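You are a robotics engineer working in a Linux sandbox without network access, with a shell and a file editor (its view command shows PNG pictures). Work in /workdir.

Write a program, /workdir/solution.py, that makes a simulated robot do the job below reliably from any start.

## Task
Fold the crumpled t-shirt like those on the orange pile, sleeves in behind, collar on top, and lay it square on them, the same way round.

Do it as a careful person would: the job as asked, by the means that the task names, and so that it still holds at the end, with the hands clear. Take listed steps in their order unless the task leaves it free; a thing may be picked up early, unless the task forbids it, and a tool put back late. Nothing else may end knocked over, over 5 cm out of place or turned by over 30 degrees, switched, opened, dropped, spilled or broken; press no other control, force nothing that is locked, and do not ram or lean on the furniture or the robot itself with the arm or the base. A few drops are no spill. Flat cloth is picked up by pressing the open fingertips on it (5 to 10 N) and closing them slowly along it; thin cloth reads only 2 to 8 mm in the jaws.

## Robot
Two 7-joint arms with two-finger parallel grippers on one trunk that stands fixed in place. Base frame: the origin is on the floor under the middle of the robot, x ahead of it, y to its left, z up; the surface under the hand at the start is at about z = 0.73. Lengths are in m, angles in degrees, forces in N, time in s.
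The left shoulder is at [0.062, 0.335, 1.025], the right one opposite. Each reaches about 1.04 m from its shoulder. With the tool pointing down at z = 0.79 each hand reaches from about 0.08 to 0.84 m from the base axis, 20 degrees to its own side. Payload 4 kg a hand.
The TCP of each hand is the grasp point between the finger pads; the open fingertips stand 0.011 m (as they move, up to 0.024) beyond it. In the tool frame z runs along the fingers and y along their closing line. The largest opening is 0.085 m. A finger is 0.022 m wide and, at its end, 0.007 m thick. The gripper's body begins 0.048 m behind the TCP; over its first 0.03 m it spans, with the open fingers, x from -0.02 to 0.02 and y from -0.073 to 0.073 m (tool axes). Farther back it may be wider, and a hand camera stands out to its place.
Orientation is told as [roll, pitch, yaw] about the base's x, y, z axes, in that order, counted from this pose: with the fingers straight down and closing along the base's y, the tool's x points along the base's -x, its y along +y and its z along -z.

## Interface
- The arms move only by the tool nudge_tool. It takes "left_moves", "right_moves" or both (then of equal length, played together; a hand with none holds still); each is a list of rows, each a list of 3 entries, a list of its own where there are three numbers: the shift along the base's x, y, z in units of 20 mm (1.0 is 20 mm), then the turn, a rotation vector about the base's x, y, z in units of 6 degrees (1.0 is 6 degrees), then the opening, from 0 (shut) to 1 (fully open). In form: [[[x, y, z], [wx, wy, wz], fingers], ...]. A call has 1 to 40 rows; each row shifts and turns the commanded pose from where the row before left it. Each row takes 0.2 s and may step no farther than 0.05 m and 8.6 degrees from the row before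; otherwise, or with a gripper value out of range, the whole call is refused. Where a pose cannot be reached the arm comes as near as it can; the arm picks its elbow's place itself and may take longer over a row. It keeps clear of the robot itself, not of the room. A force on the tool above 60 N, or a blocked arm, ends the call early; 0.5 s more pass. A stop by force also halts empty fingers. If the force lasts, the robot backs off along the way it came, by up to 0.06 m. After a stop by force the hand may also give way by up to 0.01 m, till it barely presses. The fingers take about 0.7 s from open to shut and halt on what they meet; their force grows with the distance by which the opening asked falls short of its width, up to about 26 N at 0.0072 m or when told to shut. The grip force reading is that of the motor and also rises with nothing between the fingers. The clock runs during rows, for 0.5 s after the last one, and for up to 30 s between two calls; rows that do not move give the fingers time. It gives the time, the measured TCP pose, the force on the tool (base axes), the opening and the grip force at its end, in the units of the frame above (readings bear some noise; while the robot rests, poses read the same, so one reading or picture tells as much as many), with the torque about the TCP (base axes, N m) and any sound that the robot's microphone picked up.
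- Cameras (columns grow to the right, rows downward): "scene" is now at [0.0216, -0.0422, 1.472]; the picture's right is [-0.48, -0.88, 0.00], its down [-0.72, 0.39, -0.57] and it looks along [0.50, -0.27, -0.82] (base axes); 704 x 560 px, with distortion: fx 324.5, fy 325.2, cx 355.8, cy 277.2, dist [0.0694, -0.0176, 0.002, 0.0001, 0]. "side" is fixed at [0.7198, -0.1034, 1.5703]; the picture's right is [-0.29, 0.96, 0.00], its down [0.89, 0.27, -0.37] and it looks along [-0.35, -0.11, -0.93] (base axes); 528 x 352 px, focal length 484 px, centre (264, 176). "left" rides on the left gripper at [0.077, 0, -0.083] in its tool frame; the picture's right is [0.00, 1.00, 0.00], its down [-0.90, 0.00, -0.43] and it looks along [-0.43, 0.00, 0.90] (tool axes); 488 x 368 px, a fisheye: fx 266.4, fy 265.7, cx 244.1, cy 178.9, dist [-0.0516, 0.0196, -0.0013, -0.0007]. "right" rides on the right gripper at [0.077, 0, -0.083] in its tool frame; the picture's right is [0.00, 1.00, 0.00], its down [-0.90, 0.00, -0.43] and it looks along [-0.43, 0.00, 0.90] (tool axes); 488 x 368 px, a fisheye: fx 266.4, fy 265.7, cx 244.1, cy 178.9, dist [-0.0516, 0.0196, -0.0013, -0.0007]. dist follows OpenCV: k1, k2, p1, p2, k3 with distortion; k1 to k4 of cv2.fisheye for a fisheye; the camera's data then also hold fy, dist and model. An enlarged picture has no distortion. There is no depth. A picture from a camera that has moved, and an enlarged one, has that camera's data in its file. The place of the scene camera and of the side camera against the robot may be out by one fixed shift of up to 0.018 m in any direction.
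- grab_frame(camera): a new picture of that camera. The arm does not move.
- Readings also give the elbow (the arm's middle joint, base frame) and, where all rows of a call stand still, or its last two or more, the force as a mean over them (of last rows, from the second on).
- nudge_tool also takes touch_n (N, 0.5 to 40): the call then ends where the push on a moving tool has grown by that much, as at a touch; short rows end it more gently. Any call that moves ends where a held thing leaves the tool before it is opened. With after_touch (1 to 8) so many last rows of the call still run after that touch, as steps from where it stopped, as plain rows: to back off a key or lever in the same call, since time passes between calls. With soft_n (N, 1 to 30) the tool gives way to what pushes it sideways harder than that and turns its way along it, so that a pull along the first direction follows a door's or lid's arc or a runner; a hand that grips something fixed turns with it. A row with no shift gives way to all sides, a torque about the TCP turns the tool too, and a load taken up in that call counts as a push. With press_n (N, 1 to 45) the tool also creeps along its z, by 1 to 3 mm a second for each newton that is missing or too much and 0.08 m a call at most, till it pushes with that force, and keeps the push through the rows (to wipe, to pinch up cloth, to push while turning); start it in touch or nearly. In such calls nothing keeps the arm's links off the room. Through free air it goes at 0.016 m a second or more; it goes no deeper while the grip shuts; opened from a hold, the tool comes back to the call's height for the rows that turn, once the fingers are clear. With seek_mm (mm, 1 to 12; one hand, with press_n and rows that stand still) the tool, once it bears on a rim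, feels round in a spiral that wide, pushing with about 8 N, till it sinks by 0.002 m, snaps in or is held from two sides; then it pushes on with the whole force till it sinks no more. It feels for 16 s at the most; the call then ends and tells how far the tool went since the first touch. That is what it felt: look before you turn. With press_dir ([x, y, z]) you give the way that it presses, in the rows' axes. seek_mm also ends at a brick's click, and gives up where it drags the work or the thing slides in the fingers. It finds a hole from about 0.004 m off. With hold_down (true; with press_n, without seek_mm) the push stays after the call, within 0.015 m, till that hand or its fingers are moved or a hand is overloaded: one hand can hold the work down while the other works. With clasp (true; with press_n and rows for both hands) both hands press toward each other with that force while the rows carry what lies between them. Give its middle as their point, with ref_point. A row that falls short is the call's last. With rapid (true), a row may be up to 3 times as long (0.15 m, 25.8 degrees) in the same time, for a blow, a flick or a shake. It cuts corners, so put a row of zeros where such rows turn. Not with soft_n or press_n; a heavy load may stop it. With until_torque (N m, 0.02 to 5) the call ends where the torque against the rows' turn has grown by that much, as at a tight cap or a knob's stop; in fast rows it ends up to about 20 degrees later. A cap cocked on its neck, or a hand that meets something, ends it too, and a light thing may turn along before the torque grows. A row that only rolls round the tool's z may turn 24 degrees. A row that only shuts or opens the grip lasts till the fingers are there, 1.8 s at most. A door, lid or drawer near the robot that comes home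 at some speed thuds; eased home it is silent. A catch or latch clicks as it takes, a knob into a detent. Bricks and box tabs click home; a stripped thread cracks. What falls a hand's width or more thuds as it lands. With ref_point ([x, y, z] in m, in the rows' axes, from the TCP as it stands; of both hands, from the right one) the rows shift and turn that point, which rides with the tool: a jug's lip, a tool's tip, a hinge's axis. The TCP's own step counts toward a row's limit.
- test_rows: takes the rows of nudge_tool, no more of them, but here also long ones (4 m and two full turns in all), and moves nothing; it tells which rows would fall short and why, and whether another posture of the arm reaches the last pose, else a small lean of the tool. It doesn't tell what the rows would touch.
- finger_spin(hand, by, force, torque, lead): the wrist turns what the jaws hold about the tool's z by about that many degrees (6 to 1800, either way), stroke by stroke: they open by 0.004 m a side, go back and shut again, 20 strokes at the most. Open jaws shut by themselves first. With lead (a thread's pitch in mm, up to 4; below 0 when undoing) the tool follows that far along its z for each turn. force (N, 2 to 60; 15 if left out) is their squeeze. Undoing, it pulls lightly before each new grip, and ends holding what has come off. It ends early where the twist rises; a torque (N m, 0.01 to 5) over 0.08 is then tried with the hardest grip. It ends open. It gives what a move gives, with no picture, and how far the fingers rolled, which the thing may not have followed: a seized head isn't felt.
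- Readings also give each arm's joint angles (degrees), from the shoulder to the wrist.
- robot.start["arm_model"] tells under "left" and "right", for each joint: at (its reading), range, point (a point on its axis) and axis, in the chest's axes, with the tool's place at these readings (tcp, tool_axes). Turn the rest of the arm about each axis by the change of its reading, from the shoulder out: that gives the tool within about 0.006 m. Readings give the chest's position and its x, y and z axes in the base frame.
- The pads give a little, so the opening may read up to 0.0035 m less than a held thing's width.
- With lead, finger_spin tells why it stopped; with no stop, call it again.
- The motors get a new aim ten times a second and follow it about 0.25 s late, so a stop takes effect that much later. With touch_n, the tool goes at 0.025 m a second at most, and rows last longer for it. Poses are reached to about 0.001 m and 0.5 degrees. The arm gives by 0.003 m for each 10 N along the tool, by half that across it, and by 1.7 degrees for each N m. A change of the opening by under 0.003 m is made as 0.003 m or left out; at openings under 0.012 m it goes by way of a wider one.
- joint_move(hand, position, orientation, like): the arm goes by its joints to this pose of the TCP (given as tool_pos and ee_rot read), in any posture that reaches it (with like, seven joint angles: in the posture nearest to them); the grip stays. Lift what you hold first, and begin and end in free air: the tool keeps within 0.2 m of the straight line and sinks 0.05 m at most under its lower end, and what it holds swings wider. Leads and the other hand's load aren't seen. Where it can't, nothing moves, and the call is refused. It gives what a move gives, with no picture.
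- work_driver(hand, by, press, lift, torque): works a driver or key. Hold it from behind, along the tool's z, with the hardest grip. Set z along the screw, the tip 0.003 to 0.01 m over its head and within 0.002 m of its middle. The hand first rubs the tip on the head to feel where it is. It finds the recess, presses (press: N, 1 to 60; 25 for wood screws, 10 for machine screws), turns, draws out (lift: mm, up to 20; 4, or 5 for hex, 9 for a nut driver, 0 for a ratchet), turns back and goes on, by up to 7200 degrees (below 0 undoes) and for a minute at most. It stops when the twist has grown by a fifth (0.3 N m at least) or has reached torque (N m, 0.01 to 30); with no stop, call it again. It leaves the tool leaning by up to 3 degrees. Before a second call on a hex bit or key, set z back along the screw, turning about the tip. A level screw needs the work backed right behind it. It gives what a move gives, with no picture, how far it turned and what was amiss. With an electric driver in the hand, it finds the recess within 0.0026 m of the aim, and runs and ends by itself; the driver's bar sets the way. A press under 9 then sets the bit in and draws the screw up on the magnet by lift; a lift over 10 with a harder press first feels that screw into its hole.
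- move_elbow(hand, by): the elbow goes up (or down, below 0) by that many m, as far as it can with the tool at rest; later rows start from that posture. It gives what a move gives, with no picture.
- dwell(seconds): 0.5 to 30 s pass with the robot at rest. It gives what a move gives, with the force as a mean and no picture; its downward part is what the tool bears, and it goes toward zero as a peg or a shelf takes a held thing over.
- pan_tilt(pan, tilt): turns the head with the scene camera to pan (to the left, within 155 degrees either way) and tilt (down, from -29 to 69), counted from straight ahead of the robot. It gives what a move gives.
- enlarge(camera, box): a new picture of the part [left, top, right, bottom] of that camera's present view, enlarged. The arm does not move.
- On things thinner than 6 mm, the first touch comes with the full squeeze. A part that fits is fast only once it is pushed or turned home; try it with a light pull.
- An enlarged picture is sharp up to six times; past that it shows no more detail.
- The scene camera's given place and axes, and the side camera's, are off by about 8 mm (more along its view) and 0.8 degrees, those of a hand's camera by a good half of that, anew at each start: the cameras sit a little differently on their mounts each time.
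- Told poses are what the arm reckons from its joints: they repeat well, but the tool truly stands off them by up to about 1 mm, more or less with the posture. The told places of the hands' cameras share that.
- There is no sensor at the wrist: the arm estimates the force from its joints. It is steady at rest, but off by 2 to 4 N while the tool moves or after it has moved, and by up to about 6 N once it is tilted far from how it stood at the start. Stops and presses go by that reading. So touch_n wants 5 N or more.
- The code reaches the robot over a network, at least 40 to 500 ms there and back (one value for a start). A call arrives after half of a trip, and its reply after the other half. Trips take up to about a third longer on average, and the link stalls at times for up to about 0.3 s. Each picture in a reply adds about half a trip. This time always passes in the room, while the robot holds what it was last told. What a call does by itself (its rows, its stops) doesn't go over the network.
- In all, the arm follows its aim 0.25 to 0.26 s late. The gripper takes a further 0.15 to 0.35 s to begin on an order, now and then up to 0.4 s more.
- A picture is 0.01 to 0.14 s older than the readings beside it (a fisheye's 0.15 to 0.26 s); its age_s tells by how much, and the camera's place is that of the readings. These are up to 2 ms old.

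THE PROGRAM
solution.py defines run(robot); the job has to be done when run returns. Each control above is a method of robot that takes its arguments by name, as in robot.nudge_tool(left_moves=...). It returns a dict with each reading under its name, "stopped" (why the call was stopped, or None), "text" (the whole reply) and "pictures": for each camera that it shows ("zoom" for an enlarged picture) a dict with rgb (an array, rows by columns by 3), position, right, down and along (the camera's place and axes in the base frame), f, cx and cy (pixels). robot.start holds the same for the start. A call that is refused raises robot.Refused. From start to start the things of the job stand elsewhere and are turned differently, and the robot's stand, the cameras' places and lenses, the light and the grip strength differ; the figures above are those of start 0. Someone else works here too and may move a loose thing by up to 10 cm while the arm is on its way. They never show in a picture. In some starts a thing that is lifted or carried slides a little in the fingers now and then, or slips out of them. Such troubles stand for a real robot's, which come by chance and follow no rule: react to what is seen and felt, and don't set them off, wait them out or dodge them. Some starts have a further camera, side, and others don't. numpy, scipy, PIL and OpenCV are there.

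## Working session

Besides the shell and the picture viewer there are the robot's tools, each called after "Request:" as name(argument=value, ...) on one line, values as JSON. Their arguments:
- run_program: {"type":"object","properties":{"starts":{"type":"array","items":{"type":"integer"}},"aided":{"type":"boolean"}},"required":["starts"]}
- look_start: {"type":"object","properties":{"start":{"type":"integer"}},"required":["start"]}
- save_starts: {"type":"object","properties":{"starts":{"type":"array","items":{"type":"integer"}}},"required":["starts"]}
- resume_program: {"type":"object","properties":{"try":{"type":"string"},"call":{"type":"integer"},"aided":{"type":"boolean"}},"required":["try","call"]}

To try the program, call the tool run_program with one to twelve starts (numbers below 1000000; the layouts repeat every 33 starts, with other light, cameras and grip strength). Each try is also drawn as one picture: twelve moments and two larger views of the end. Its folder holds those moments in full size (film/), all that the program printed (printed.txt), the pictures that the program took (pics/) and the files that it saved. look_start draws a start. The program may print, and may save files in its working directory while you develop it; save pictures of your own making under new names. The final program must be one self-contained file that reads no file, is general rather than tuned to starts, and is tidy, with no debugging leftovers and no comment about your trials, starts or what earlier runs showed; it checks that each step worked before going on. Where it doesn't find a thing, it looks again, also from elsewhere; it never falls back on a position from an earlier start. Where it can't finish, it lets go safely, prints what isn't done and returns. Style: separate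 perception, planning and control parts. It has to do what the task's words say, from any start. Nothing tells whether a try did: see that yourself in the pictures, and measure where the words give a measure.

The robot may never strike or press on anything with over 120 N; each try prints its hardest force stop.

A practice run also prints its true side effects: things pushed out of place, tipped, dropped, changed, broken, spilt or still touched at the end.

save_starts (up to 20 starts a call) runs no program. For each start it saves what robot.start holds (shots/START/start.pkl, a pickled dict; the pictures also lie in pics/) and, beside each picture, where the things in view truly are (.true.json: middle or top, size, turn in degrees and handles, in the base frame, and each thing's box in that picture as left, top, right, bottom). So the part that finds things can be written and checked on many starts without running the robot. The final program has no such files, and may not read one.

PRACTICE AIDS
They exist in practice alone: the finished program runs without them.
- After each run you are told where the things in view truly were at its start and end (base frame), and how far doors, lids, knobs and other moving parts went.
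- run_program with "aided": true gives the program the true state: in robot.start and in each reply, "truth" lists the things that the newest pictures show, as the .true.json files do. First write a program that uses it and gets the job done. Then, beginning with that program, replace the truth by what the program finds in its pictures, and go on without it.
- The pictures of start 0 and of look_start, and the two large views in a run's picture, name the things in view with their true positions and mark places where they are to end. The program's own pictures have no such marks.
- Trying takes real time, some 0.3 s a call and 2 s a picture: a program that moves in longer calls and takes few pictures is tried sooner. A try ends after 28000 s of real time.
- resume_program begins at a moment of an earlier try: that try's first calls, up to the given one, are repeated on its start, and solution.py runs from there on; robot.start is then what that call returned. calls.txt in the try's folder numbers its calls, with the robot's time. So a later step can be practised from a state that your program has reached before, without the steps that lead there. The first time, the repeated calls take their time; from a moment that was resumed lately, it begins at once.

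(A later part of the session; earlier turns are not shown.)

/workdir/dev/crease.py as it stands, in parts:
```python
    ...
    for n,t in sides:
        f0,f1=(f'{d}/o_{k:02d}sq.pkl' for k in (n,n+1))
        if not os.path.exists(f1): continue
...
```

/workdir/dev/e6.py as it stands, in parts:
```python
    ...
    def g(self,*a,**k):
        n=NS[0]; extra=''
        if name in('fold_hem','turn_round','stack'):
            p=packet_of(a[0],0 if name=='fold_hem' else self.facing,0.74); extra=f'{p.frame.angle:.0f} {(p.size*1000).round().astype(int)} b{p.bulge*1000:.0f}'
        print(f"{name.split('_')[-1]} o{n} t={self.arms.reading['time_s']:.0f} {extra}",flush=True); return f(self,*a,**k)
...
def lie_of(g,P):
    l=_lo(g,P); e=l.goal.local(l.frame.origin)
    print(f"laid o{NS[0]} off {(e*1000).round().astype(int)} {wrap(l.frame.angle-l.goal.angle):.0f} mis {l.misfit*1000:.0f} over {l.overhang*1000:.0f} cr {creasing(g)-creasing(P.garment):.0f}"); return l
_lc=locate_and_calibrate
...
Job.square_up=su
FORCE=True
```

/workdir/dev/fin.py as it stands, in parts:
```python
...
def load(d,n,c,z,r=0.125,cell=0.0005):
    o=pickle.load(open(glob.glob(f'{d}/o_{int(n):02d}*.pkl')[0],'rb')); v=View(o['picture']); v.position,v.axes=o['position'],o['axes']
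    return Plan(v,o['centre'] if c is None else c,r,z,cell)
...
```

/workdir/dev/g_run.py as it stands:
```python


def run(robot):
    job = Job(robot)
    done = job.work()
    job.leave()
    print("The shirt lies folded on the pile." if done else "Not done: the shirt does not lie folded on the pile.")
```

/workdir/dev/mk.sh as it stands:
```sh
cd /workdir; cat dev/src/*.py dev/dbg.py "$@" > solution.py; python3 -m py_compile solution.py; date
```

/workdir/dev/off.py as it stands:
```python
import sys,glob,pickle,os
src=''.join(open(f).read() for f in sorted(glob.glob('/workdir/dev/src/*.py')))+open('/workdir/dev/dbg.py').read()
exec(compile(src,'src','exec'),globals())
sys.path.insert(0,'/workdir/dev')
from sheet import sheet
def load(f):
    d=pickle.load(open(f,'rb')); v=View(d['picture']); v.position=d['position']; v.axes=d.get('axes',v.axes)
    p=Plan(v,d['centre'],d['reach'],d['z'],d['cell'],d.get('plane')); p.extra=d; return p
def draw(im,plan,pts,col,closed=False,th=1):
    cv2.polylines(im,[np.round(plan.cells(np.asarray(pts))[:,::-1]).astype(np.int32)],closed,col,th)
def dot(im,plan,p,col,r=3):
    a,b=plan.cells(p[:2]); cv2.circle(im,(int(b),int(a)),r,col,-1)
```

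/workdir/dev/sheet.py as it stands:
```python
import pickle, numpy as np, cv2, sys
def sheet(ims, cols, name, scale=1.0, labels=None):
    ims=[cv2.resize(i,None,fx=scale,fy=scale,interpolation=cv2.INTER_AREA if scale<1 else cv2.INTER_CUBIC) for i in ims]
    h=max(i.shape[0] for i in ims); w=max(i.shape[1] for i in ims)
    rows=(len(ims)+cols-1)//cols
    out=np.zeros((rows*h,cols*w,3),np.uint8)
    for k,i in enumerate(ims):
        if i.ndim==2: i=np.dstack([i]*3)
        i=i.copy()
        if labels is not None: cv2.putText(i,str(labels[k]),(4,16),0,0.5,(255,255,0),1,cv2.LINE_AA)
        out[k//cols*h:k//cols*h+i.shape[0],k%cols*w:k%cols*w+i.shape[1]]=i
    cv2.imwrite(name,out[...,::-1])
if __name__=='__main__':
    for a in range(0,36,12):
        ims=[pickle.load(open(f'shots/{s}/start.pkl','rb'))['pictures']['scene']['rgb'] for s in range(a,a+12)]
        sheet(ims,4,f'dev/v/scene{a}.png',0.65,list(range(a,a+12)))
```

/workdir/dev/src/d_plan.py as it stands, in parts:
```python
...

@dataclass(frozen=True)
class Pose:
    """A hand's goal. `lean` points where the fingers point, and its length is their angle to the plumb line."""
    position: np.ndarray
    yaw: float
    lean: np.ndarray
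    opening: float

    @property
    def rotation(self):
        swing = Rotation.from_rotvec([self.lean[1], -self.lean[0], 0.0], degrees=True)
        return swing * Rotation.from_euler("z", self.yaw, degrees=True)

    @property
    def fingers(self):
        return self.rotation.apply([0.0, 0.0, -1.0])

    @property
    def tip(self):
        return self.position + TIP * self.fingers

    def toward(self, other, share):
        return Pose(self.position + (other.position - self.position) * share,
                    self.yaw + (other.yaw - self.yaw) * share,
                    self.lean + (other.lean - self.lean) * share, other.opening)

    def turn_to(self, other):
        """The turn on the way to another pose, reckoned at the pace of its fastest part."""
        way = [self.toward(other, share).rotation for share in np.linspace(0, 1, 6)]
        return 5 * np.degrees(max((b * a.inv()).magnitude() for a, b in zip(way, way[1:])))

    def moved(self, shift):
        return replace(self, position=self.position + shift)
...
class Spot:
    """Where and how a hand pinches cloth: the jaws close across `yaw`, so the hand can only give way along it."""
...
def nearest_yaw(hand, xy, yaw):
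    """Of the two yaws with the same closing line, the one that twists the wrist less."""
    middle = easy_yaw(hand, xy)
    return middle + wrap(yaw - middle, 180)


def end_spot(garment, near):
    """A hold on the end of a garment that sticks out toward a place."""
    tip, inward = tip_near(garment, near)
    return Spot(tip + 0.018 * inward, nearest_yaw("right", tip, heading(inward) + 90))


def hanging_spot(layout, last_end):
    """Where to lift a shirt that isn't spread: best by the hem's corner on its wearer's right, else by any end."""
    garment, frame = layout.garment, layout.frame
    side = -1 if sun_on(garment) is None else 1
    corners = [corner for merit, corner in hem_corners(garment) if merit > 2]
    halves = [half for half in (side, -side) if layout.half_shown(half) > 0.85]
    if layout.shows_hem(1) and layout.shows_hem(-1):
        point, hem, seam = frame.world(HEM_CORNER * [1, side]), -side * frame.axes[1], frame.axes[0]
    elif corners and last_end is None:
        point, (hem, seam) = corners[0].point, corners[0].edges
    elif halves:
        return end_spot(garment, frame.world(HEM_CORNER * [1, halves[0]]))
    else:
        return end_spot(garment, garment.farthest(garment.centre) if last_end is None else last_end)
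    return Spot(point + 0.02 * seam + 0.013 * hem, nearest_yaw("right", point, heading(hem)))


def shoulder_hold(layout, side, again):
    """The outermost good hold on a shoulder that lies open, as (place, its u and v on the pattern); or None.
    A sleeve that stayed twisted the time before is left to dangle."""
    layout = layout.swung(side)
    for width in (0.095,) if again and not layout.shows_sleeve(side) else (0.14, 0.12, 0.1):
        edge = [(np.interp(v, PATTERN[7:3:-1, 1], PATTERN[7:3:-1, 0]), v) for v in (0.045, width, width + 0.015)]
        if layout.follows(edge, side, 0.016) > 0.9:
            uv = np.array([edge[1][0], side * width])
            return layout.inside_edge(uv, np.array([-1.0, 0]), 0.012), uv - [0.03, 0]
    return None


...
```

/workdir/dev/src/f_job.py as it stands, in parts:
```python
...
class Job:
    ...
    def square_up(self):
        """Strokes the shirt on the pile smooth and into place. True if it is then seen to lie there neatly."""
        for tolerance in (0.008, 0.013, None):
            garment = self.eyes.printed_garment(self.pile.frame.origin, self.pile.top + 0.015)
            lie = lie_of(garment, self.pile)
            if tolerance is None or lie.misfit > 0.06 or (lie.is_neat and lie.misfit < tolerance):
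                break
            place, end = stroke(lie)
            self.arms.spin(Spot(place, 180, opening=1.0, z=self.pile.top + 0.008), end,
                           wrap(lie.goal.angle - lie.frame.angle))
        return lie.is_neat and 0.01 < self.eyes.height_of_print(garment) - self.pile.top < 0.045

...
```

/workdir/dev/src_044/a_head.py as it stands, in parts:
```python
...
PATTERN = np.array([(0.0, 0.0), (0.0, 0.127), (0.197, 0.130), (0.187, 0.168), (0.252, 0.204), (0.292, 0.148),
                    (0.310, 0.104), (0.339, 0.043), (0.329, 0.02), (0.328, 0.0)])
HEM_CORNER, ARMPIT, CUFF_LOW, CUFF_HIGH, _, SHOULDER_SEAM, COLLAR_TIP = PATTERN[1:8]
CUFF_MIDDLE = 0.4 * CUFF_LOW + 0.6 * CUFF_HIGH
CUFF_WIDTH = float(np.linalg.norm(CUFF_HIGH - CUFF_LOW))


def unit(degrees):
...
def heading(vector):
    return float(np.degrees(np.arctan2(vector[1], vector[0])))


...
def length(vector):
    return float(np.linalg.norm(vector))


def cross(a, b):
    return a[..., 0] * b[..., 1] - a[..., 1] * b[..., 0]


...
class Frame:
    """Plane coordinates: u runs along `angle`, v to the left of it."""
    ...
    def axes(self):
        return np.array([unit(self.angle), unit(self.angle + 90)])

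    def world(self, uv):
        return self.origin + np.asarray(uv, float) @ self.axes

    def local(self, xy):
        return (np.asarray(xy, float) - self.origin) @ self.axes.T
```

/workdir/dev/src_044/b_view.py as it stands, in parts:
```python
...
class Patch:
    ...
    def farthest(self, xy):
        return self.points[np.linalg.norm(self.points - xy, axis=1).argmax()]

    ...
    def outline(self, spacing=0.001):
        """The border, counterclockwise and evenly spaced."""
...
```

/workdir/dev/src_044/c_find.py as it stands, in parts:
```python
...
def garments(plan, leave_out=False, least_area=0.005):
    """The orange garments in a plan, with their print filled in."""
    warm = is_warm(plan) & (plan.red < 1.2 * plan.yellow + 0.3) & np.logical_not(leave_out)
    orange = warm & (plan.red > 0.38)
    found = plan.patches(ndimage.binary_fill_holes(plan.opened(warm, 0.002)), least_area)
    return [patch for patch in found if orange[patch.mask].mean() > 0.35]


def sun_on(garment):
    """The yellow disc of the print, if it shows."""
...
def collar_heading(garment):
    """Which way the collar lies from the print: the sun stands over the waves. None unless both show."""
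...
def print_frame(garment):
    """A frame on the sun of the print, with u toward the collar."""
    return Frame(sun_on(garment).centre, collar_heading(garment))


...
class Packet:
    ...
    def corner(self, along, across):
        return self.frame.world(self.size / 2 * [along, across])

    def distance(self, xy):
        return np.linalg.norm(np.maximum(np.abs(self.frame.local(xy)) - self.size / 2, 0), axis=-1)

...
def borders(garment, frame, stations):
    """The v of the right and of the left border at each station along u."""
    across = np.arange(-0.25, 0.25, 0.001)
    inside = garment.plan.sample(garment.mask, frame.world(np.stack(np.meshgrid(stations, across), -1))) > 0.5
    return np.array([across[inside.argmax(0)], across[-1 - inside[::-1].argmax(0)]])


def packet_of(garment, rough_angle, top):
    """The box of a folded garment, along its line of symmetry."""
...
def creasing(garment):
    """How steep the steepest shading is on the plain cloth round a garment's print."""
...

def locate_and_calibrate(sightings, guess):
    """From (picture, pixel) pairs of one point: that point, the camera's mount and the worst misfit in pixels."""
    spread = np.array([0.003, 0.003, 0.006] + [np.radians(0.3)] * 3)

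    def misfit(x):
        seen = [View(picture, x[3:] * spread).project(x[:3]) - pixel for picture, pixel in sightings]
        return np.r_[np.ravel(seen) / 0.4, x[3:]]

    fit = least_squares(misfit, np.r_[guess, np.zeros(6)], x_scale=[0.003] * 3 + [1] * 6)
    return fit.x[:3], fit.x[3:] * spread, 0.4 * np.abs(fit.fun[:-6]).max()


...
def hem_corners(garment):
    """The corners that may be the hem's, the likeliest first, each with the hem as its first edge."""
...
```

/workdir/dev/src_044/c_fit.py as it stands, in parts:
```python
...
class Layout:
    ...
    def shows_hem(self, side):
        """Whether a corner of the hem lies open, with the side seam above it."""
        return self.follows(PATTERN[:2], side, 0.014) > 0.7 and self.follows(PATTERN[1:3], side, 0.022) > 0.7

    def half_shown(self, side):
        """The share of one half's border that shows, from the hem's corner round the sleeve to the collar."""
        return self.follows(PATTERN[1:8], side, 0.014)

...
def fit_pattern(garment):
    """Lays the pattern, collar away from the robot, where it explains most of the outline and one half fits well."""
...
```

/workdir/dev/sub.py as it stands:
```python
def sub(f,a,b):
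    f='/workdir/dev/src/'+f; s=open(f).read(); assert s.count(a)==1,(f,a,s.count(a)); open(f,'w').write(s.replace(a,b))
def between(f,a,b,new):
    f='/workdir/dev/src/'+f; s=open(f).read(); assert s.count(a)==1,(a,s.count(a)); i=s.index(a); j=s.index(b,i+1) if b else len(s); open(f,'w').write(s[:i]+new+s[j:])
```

View /workdir/dev/v/a.png

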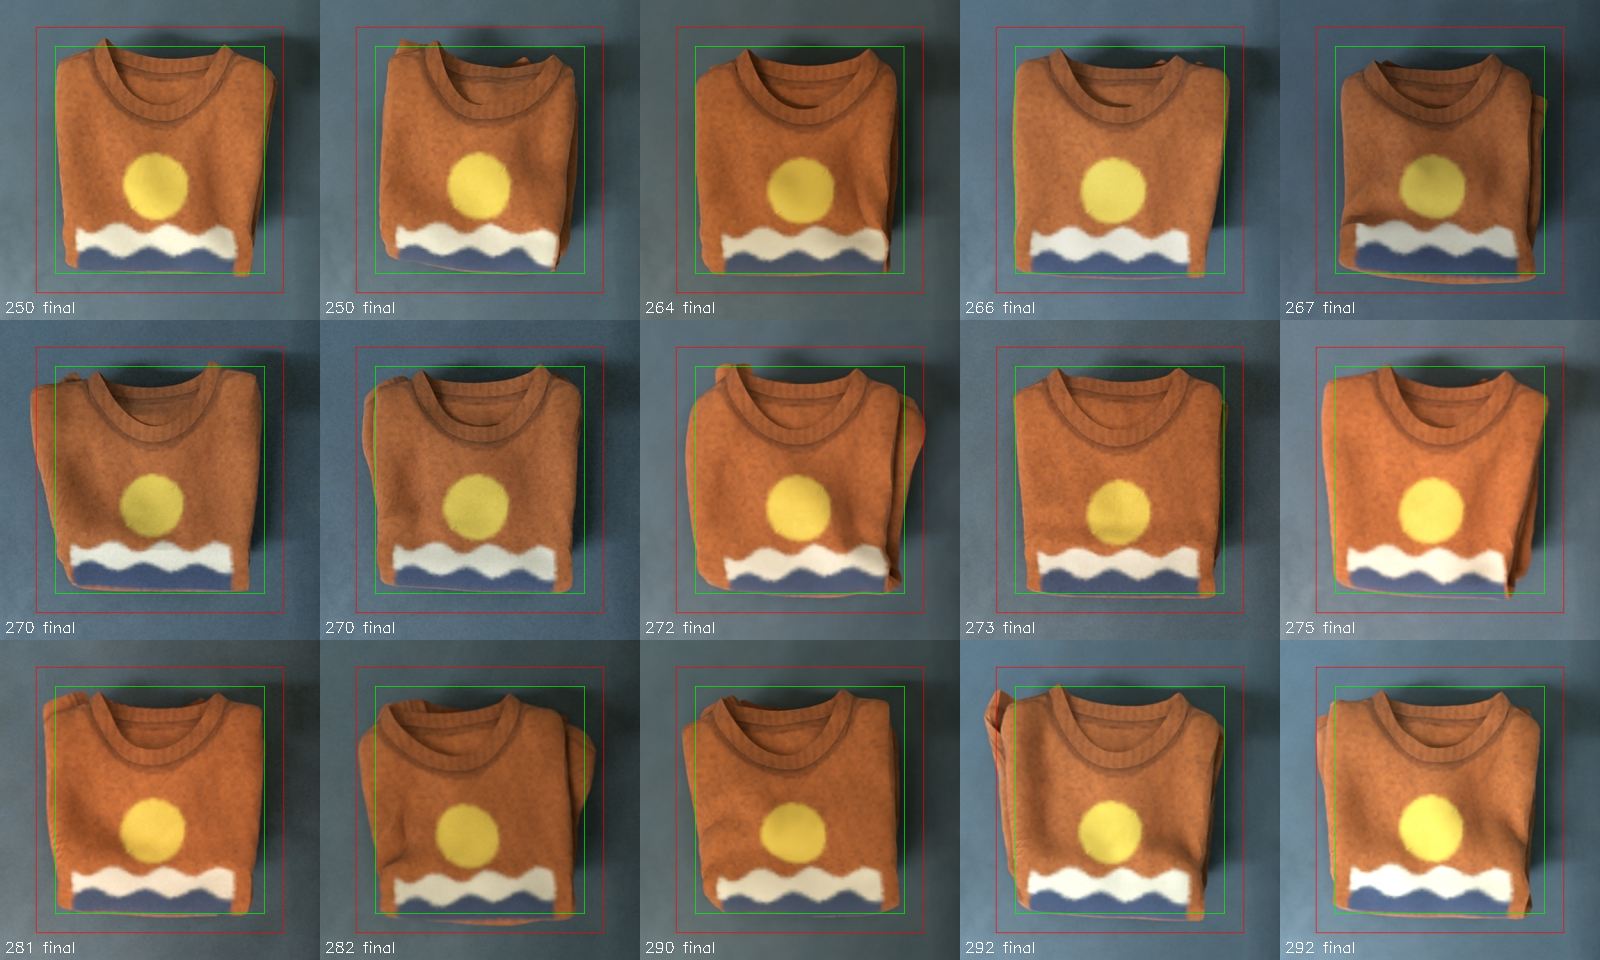

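```bash
cd /workdir; cat dev/fin.py; cat > /tmp/t2.py <<'E'
import sys,pickle,glob,re
exec(open('/workdir/dev/off.py').read())
for run in ('043','044','045'):
  for d in sorted(glob.glob(f'/workdir/runs/{run}_start*')):
    for l in open(d+'/printed.txt'):
        m=re.match(r'final o(\d+) (\w+)',l)
        if m:
            p=load(glob.glob(d+f'/o_{int(m[1]):02d}sq.pkl')[0]); g=max(garments(p),key=lambda g:g.area)
            k=packet_of(g,0.0,0.8); fr=Frame(k.frame.origin,0.0); loc=fr.local(g.outline())
            (near,right),(far,left)=loc.min(0),loc.max(0)
            s=np.median(borders(g,fr,np.linspace(near+0.002,far-0.002,60)),axis=1)
            fr2=Frame(k.frame.origin,90.0); e=np.median(borders(g,fr2,np.linspace(right+0.002,left-0.002,60)),axis=1)
            print(run,d[-3:],m[2][0],(k.size*1000).round().astype(int),f'ang {k.frame.angle:.0f} b {k.bulge*1000:.0f} | L {1000*(left-s[1]):.0f} R {1000*(s[0]-right):.0f} far {1000*(far+e[0]):.0f} near {1000*(-e[1]-near):.0f} fill {g.area/((far-near)*(left-right)):.2f}')
E
python3 /tmp/t2.py
```

```text
# fin.py run size cols tags [starts]: looks on the pile with the true pile outline (green) and a 15 mm margin (red)
import sys,glob,cv2,re,pickle,numpy as np
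sys.path.insert(0,'/workdir/dev')
from sheet import sheet
exec(''.join(open(f).read() for f in sorted(glob.glob('/workdir/dev/src/[a-d]*.py'))))
L={}
for ks,p in (((0,4,30,31),(.61,-.436)),((1,7,10),(.66,-.336)),((2,13),(.56,-.386)),((3,5),(.61,-.386)),((6,),(.66,-.536)),((8,21),(.56,-.536)),((9,15,16),(.56,-.436)),((11,20,27),(.71,-.386)),((12,29),(.66,-.436)),((14,),(.71,-.436)),((17,25),(.61,-.486)),((18,),(.66,-.386)),((19,22),(.61,-.336)),((23,32),(.56,-.486)),((24,),(.56,-.336)),((26,),(.71,-.536)),((28,),(.66,-.486))):
    for k in ks: L[k]=np.array(p)
def load(d,n,c,z,r=0.125,cell=0.0005):
    o=pickle.load(open(glob.glob(f'{d}/o_{int(n):02d}*.pkl')[0],'rb')); v=View(o['picture']); v.position,v.axes=o['position'],o['axes']
    return Plan(v,o['centre'] if c is None else c,r,z,cell)
if __name__=='__main__':
  size=int(sys.argv[2]); ims=[]
  for d in sorted(glob.glob(f'/workdir/runs/{sys.argv[1]}_*')):
    s=d.split('start')[1]
    if len(sys.argv)>5 and s not in sys.argv[5:]: continue
    t=open(d+'/printed.txt').read(); c=L[int(s)%33]
    for tag in sys.argv[4].split(','):
      for n in re.findall(rf'^{tag} o(\d+)',t,re.M):
        on=tag in('laid','final','fixed')
        p=load(d,n,c if on else None,0.797 if on else 0.74); im=p.rgb.copy()
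        if on:
            for m,col in ((0,(0,255,0)),(0.015,(255,0,0))):
                a,b=p.cells(c+[0.089+m,0.0815+m]),p.cells(c-[0.089+m,0.0815+m]); cv2.rectangle(im,(int(a[1]),int(a[0])),(int(b[1]),int(b[0])),col,1)
            g=max(garments(p),key=lambda g:g.area); uv=g.points-c
            print(s,tag,'far %.0f near %.0f left %.0f right %.0f'%tuple(1000*np.array([uv[:,0].max()-.089,-uv[:,0].min()-.089,uv[:,1].max()-.0815,-uv[:,1].min()-.0815])))
        im=cv2.resize(im,(size,size),interpolation=cv2.INTER_AREA); cv2.putText(im,s+' '+tag,(4,size-8),0,0.5,(255,255,255),1); ims.append(im)
  sheet(ims,int(sys.argv[3]),'/workdir/dev/v/a.png',1)
043 198 o [181 156] ang 2 b 7 | L 6 R 6 far 12 near 36 fill 0.73
043 199 o [172 146] ang 1 b 2 | L 3 R 3 far 10 near 43 fill 0.70
043 204 o [174 162] ang 4 b 4 | L 9 R 2 far 11 near 35 fill 0.74
043 206 o [175 159] ang -2 b 7 | L 4 R 11 far 9 near 37 fill 0.73
043 209 o [180 159] ang 0 b 6 | L 5 R 7 far 11 near 37 fill 0.73
043 224 o [173 157] ang 2 b 6 | L 7 R 7 far 13 near 31 fill 0.74
043 226 o [171 156] ang 2 b 7 | L 12 R 5 far 14 near 35 fill 0.70
044 231 T [171 157] ang 2 b 7 | L 6 R 6 far 9 near 37 fill 0.73
044 231 T [168 158] ang -3 b 8 | L 2 R 11 far 8 near 37 fill 0.74
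044 238 F [178 162] ang -0 b 15 | L 20 R 15 far 13 near 39 fill 0.68
044 238 T [174 162] ang -2 b 7 | L 3 R 10 far 12 near 38 fill 0.73
044 243 T [171 151] ang -4 b 9 | L 3 R 13 far 12 near 32 fill 0.73
044 245 T [178 152] ang -2 b 6 | L 5 R 10 far 12 near 32 fill 0.73
044 250 T [172 153] ang -4 b 3 | L 1 R 8 far 11 near 33 fill 0.74
044 251 T [167 152] ang -1 b 4 | L 4 R 4 far 8 near 32 fill 0.75
044 254 T [177 161] ang -2 b 5 | L 7 R 6 far 14 near 29 fill 0.76
044 254 T [174 154] ang -4 b 2 | L 6 R 7 far 8 near 36 fill 0.73
044 255 T [174 159] ang 1 b 5 | L 8 R 3 far 11 near 34 fill 0.74
044 255 T [171 155] ang -2 b 6 | L 3 R 7 far 7 near 40 fill 0.73
045 250 T [176 157] ang -3 b 7 | L 4 R 11 far 12 near 37 fill 0.72
045 250 T [166 149] ang -0 b 2 | L 3 R 3 far 16 near 21 fill 0.79
045 264 T [175 154] ang -1 b 2 | L 2 R 2 far 10 near 32 fill 0.77
045 266 T [174 158] ang -4 b 4 | L 2 R 9 far 11 near 35 fill 0.74
045 267 T [171 151] ang -2 b 3 | L 4 R 6 far 10 near 41 fill 0.70
045 270 F [176 161] ang 4 b 8 | L 13 R 4 far 15 near 36 fill 0.71
045 270 T [174 153] ang 2 b 8 | L 10 R 4 far 12 near 34 fill 0.73
045 272 T [172 168] ang -3 b 11 | L 5 R 15 far 13 near 31 fill 0.73
045 273 T [177 155] ang 0 b 5 | L 6 R 6 far 9 near 35 fill 0.75
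045 275 T [173 162] ang -2 b 6 | L 5 R 9 far 11 near 34 fill 0.73
045 281 T [172 164] ang 0 b 4 | L 4 R 4 far 8 near 34 fill 0.76
045 282 T [172 161] ang -0 b 13 | L 11 R 14 far 9 near 34 fill 0.71
045 290 T [173 157] ang 4 b 5 | L 11 R 2 far 11 near 28 fill 0.75
045 292 F [183 162] ang 2 b 11 | L 13 R 11 far 13 near 38 fill 0.68
045 292 T [176 158] ang 2 b 7 | L 9 R 6 far 9 near 37 fill 0.73
```

```bash
cd /workdir; cat dev/seq.py | head -20; python3 dev/seq.py 045 240 8 270:24-53 292:26-52
```

```text
# seq.py run size cols start:first-last ... : the 'sq' looks of some starts (from o_04 on)
import sys,glob,cv2
sys.path.insert(0,'/workdir/dev')
from sheet import sheet
size,cols=int(sys.argv[2]),int(sys.argv[3]); fs=[]
for it in sys.argv[4:]:
    s,_,r=it.partition(':'); a,_,b=(r or '5-999').partition('-'); b=b or a
    fs+=[(s,f) for f in sorted(glob.glob(f'/workdir/runs/{sys.argv[1]}_start{s}/o_*sq.png'),key=lambda f:int(f.split('/o_')[1][:-6])) if int(a)<=int(f.split('/o_')[1][:-6])<=int(b)]
ims=[cv2.resize(cv2.imread(f)[...,::-1],(size,size),interpolation=cv2.INTER_AREA) for _,f in fs]
for im,(s,f) in zip(ims,fs): cv2.putText(im,s+':'+f.split('/o_')[1][:-6],(40,size-8),0,0.6,(255,255,255),2)
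sheet(ims,cols,'/workdir/dev/v/a.png',1)
```

View /workdir/dev/v/a.png

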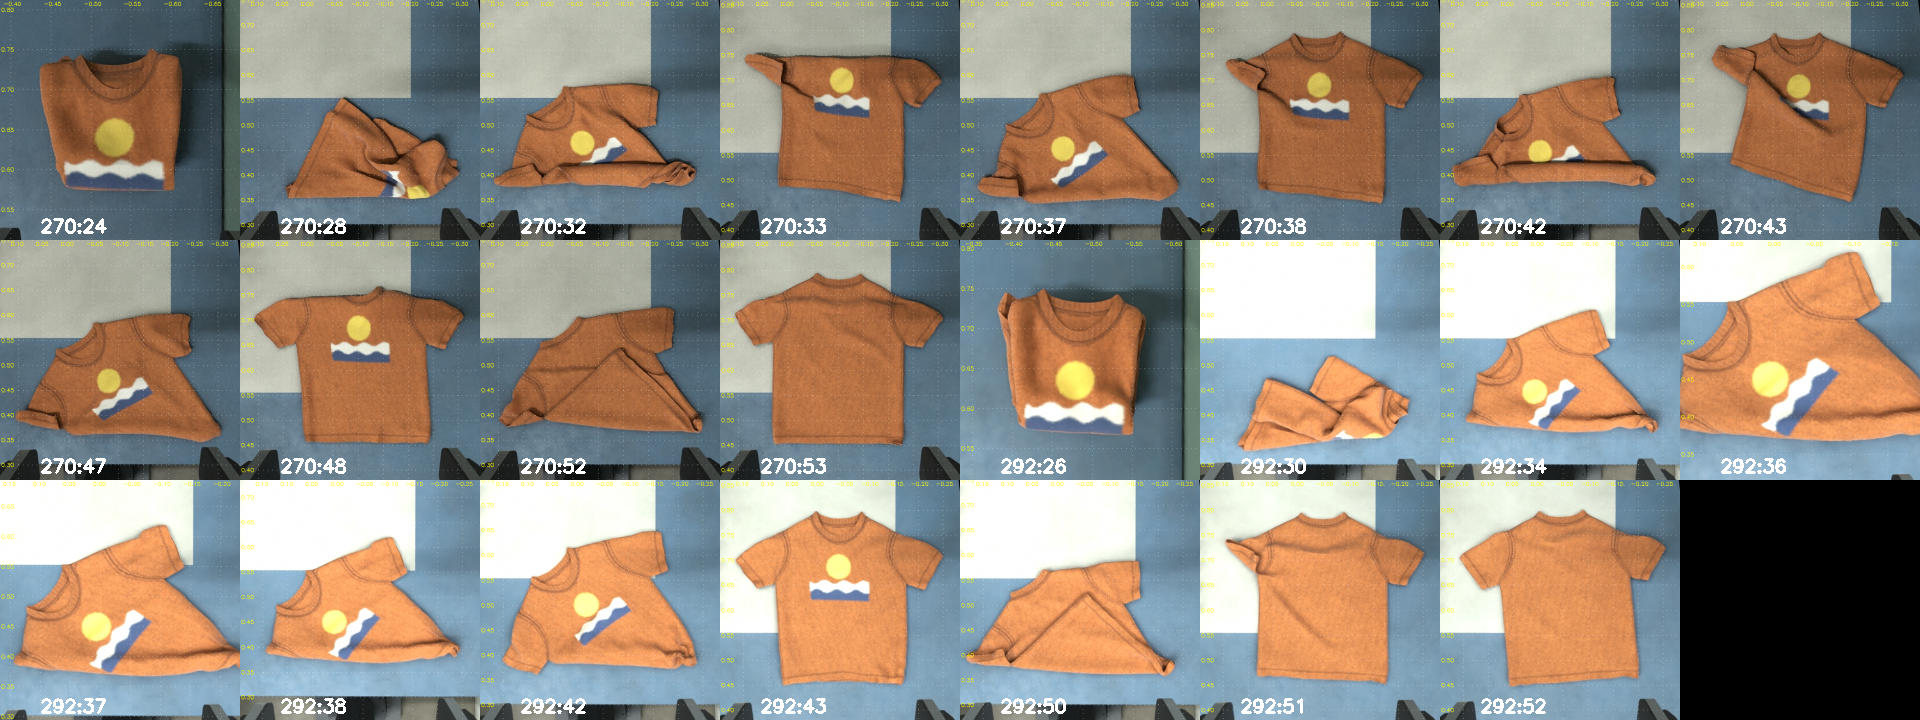

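```bash
cd /workdir; cp -r dev/src dev/src_045; python3 - <<'E'
exec(open('dev/sub.py').read())
between('d_plan.py','def hanging_spot(','def shoulder_hold(','''def hanging_spot(layout, last_end):
    """Where to lift a shirt that isn't spread: best by the hem's corner on its wearer's right, else by any end."""
    garment, frame = layout.garment, layout.frame
    side = -1 if sun_on(garment) is None else 1
    best = frame.world(HEM_CORNER * [1, side])
    corners = [corner for merit, corner in hem_corners(garment) if merit > 2]
    halves = [half for half in (side, -side) if layout.half_shown(half) > 0.85]
    at_best = [corner for corner in corners if length(corner.point - best) < 0.06]
    if layout.shows_hem(1) and layout.shows_hem(-1):
        point, hem, seam = best, -side * frame.axes[1], frame.axes[0]
    elif halves and at_best:
        point, (hem, seam) = at_best[0].point, at_best[0].edges
    elif corners and last_end is None:
        point, (hem, seam) = corners[0].point, corners[0].edges
    elif halves:
        return end_spot(garment, frame.world(HEM_CORNER * [1, halves[0]]))
    else:
        return end_spot(garment, garment.farthest(garment.centre) if last_end is None else last_end)
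    return Spot(point + 0.02 * seam + 0.013 * hem, nearest_yaw("right", point, heading(hem)))


''')
between('c_find.py','''@dataclass(frozen=True)
class Lie:''','def locate_and_calibrate','''@dataclass(frozen=True)
class Lie:
    """How a shirt lies on the pile. `frame` is on its print, and `goal` is where that ought to be."""
    frame: Frame
    goal: Frame
    misfit: float       # the farthest that a corner is from its place
    overhang: float
    creased: bool
    ragged: bool        # something sticks out of the packet

    @property
    def is_neat(self):
        return self.misfit < 0.016 and self.overhang < 0.015 and not (self.creased or self.ragged)


def lie_of(garment, pile):
    """The goal is over the print of the shirt below, but as far to one side as it takes to even out an overhang."""
    frame, below = print_frame(garment), print_frame(pile.garment)
    across = pile.frame.local(garment.points)[:, 1]
    offset = (frame.origin - below.origin) @ pile.frame.axes[1]
    play = max(pile.size[1] + 0.014 - np.ptp(across), 0) / 2
    even = offset - (across.min() + across.max()) / 2
    goal = Frame(below.world((0, np.clip(np.clip(0, even - play, even + play), -0.01, 0.01))), below.angle)
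    corners = np.array([pile.corner(end, side) for end in (-1, 1) for side in (-1, 1)])
    misfit = np.linalg.norm(frame.world(goal.local(corners)) - corners, axis=1).max()
    packet = packet_of(garment, frame.angle, pile.top)
    return Lie(frame, goal, float(misfit), float(pile.distance(garment.points).max()),
               creased=creasing(garment) > creasing(pile.garment) + 20,
               ragged=packet.bulge > 0.012 or packet.size[0] > pile.size[0] + 0.018)


''')
sub('f_job.py','for tolerance in (0.008, 0.013, None):','for tolerance in (0.007, 0.012, 0.016, None):')
E
cat > /tmp/t3.py <<'E'
import sys,pickle,glob,re
exec(open('/workdir/dev/off.py').read())
old={}; exec(''.join(open(f).read() for f in sorted(glob.glob('/workdir/dev/src_045/[a-d]*.py'))),old)
ims=[]; n=0
for run in ('035','041','042','043','044','045'):
  for d in sorted(glob.glob(f'/workdir/runs/{run}_start*')):
    for m in re.finditer(r'^diagonal o(\d+)',open(d+'/printed.txt').read(),re.M):
        fs=glob.glob(d+f'/o_{int(m[1]):02d}sq.pkl')
        if not fs: continue
        p=load(fs[0])
        if p.z>0.76: continue
        c=np.array([0,0]); gs=garments(p)
        if not gs: continue
        g=max(gs,key=lambda g:g.area); lay=fit_pattern(g); n+=1
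        a,b=old['hanging_spot'](lay,None),hanging_spot(lay,None)
        if length(a.xy-b.xy)>0.003:
            im=p.rgb.copy(); dot(im,p,a.xy,(255,0,0),7); dot(im,p,b.xy,(0,255,0),7); im=cv2.resize(im,(260,260)); cv2.putText(im,run+':'+d[-3:]+':'+m[1],(4,250),0,0.6,(255,255,255),2); ims.append(im)
print(n,len(ims)); sheet(ims,6,'/workdir/dev/v/a.png',1)
for run in ('044','045'):
  for d in sorted(glob.glob(f'/workdir/runs/{run}_start*')):
    t=open(d+'/printed.txt').read()
    for m in re.finditer(r'^final o(\d+) (\w+)',t,re.M):
        k=int(m[1]); first=min(int(x) for x in re.findall(r'^laid o(\d+)',t[t.rfind('stack o',0,m.start()):m.start()],re.M))
        pp=load(glob.glob(d+f'/o_{first-1:02d}sq.pkl')[0]); pg=max(garments(pp),key=lambda g:g.area); P=packet_of(pg,collar_heading(pg),0.787)
        p=load(glob.glob(d+f'/o_{k:02d}sq.pkl')[0]); g=max(garments(p),key=lambda g:g.area)
        l=lie_of(g,P); print(d[-3:],m[2][0],'goal v %.0f'%(1000*print_frame(pg).local(l.goal.origin)[1]),'off',(1000*l.goal.local(l.frame.origin)).round(),'mis %.0f over %.0f'%(1000*l.misfit,1000*l.overhang),l.creased,l.ragged,l.is_neat)
E
python3 /tmp/t3.py
```

```text
96 4
231 T goal v -4 off [2. 3.] mis 5 over 10 False False True
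231 T goal v 6 off [-3. -1.] mis 7 over 11 False False True
238 F goal v -10 off [10.  7.] mis 16 over 25 False True False
238 T goal v -2 off [2. 2.] mis 6 over 10 False False True
243 T goal v 1 off [-5. -0.] mis 6 over 9 False False True
245 T goal v 0 off [-3. -3.] mis 5 over 8 False False True
250 T goal v 0 off [-2. -8.] mis 12 over 10 False False True
251 T goal v 0 off [1. 0.] mis 4 over 4 False False True
254 T goal v -0 off [-9. -3.] mis 13 over 12 False False True
254 T goal v 0 off [-6. -2.] mis 13 over 16 False False False
255 T goal v -6 off [1. 6.] mis 12 over 13 False False True
255 T goal v 0 off [-1. -1.] mis 6 over 13 False False True
250 T goal v 0 off [ 3. -3.] mis 10 over 10 False False True
250 T goal v 0 off [ 3. -5.] mis 12 over 5 False False True
264 T goal v -2 off [ 1. -3.] mis 4 over 7 False False True
266 T goal v 0 off [-0. -0.] mis 6 over 9 False False True
267 T goal v 0 off [5. 1.] mis 11 over 9 False False True
270 F goal v -10 off [ 4. 11.] mis 12 over 21 False False False
270 T goal v -7 off [3. 5.] mis 7 over 12 False False True
272 T goal v -1 off [ 2. -3.] mis 8 over 16 False False False
273 T goal v -2 off [-1. -2.] mis 2 over 8 False False True
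275 T goal v -4 off [-1.  5.] mis 11 over 14 False False True
281 T goal v -5 off [-1.  5.] mis 5 over 12 False False True
282 T goal v 0 off [-4.  2.] mis 12 over 15 False True False
290 T goal v -6 off [-2.  6.] mis 9 over 13 False False True
292 F goal v -10 off [ 0. 11.] mis 11 over 25 False False False
292 T goal v -9 off [3. 9.] mis 11 over 16 False False False
```

View /workdir/dev/v/a.png

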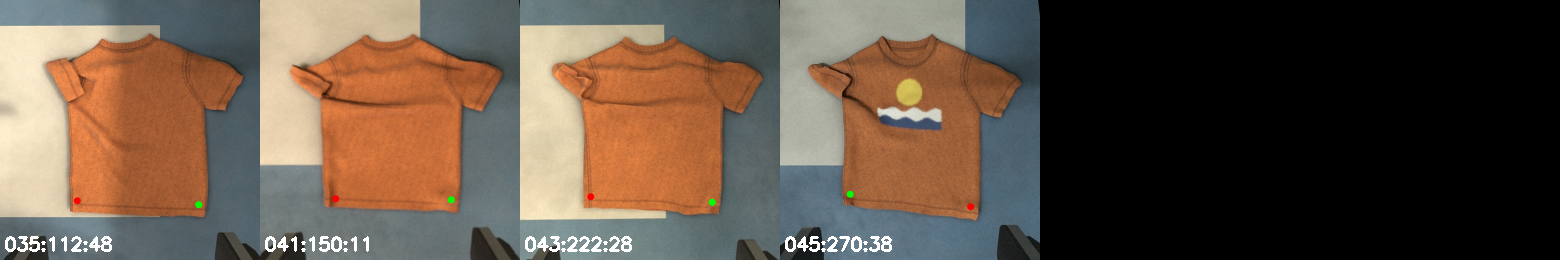

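```bash
cd /workdir; python3 - <<'E'
exec(open('dev/sub.py').read())
between('d_plan.py','def hanging_spot(','def shoulder_hold(','''def hanging_spot(layout, last_end):
    """Where to lift a shirt that isn't spread: best by the hem's corner on its wearer's right, else by any end."""
    garment, frame = layout.garment, layout.frame
    side = -1 if sun_on(garment) is None else 1
    corners = [corner for merit, corner in hem_corners(garment) if merit > 2]
    if garment.area > 0.7 * FLAT_AREA:
        corners.sort(key=lambda corner: side * cross(*corner.edges) < 0)
    halves = [half for half in (side, -side) if layout.half_shown(half) > 0.85]
    if layout.shows_hem(1) and layout.shows_hem(-1):
        point, hem, seam = frame.world(HEM_CORNER * [1, side]), -side * frame.axes[1], frame.axes[0]
    elif corners and last_end is None:
        point, (hem, seam) = corners[0].point, corners[0].edges
    elif halves:
        return end_spot(garment, frame.world(HEM_CORNER * [1, halves[0]]))
    else:
        return end_spot(garment, garment.farthest(garment.centre) if last_end is None else last_end)
    return Spot(point + 0.02 * seam + 0.013 * hem, nearest_yaw("right", point, heading(hem)))


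''')
sub('a_head.py','CUFF_WIDTH = float(np.linalg.norm(CUFF_HIGH - CUFF_LOW))\n','CUFF_WIDTH = float(np.linalg.norm(CUFF_HIGH - CUFF_LOW))\nFLAT_AREA = 2 * cv2.contourArea(PATTERN.astype(np.float32))\n')
s=open('/tmp/t3.py').read(); open('/tmp/t4.py','w').write(s[:s.index("for run in ('044','045')")]+'print(FLAT_AREA)')
E
python3 /tmp/t4.py
```

```text
96 5
0.09405799807441229
```

View /workdir/dev/v/a.png

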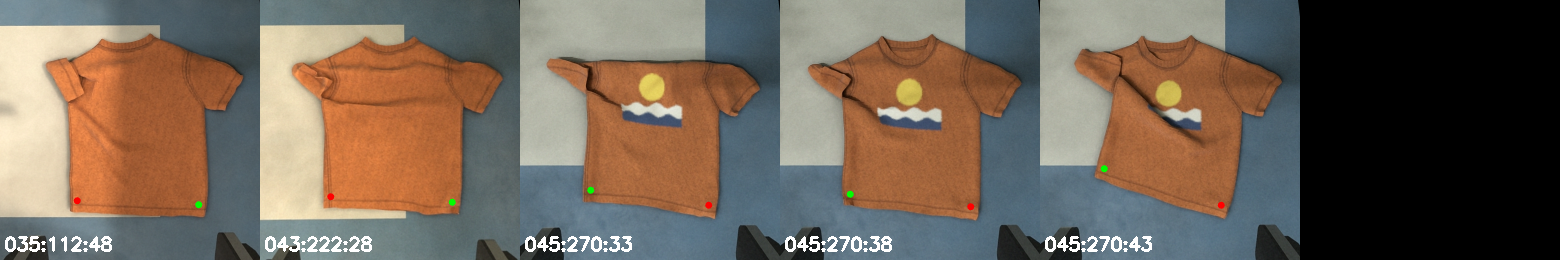

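```bash
cd /workdir
sed -i 's/^FORCE=True/FORCE=False/' dev/e6.py; sed -i 's/ cr {creasing(g)-creasing(P.garment):.0f}"/ cr {creasing(g)-creasing(P.garment):.0f} {l.ragged or str()}"/' dev/e6.py; grep -n "laid" dev/e6.py; sh dev/mk.sh dev/e6.py dev/g_run.py
```

```text
19:    print(f"laid o{NS[0]} off {(e*1000).round().astype(int)} {wrap(l.frame.angle-l.goal.angle):.0f} mis {l.misfit*1000:.0f} over {l.overhang*1000:.0f} cr {creasing(g)-creasing(P.garment):.0f} {l.ragged or str()}"); return l
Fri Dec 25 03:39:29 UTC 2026
```

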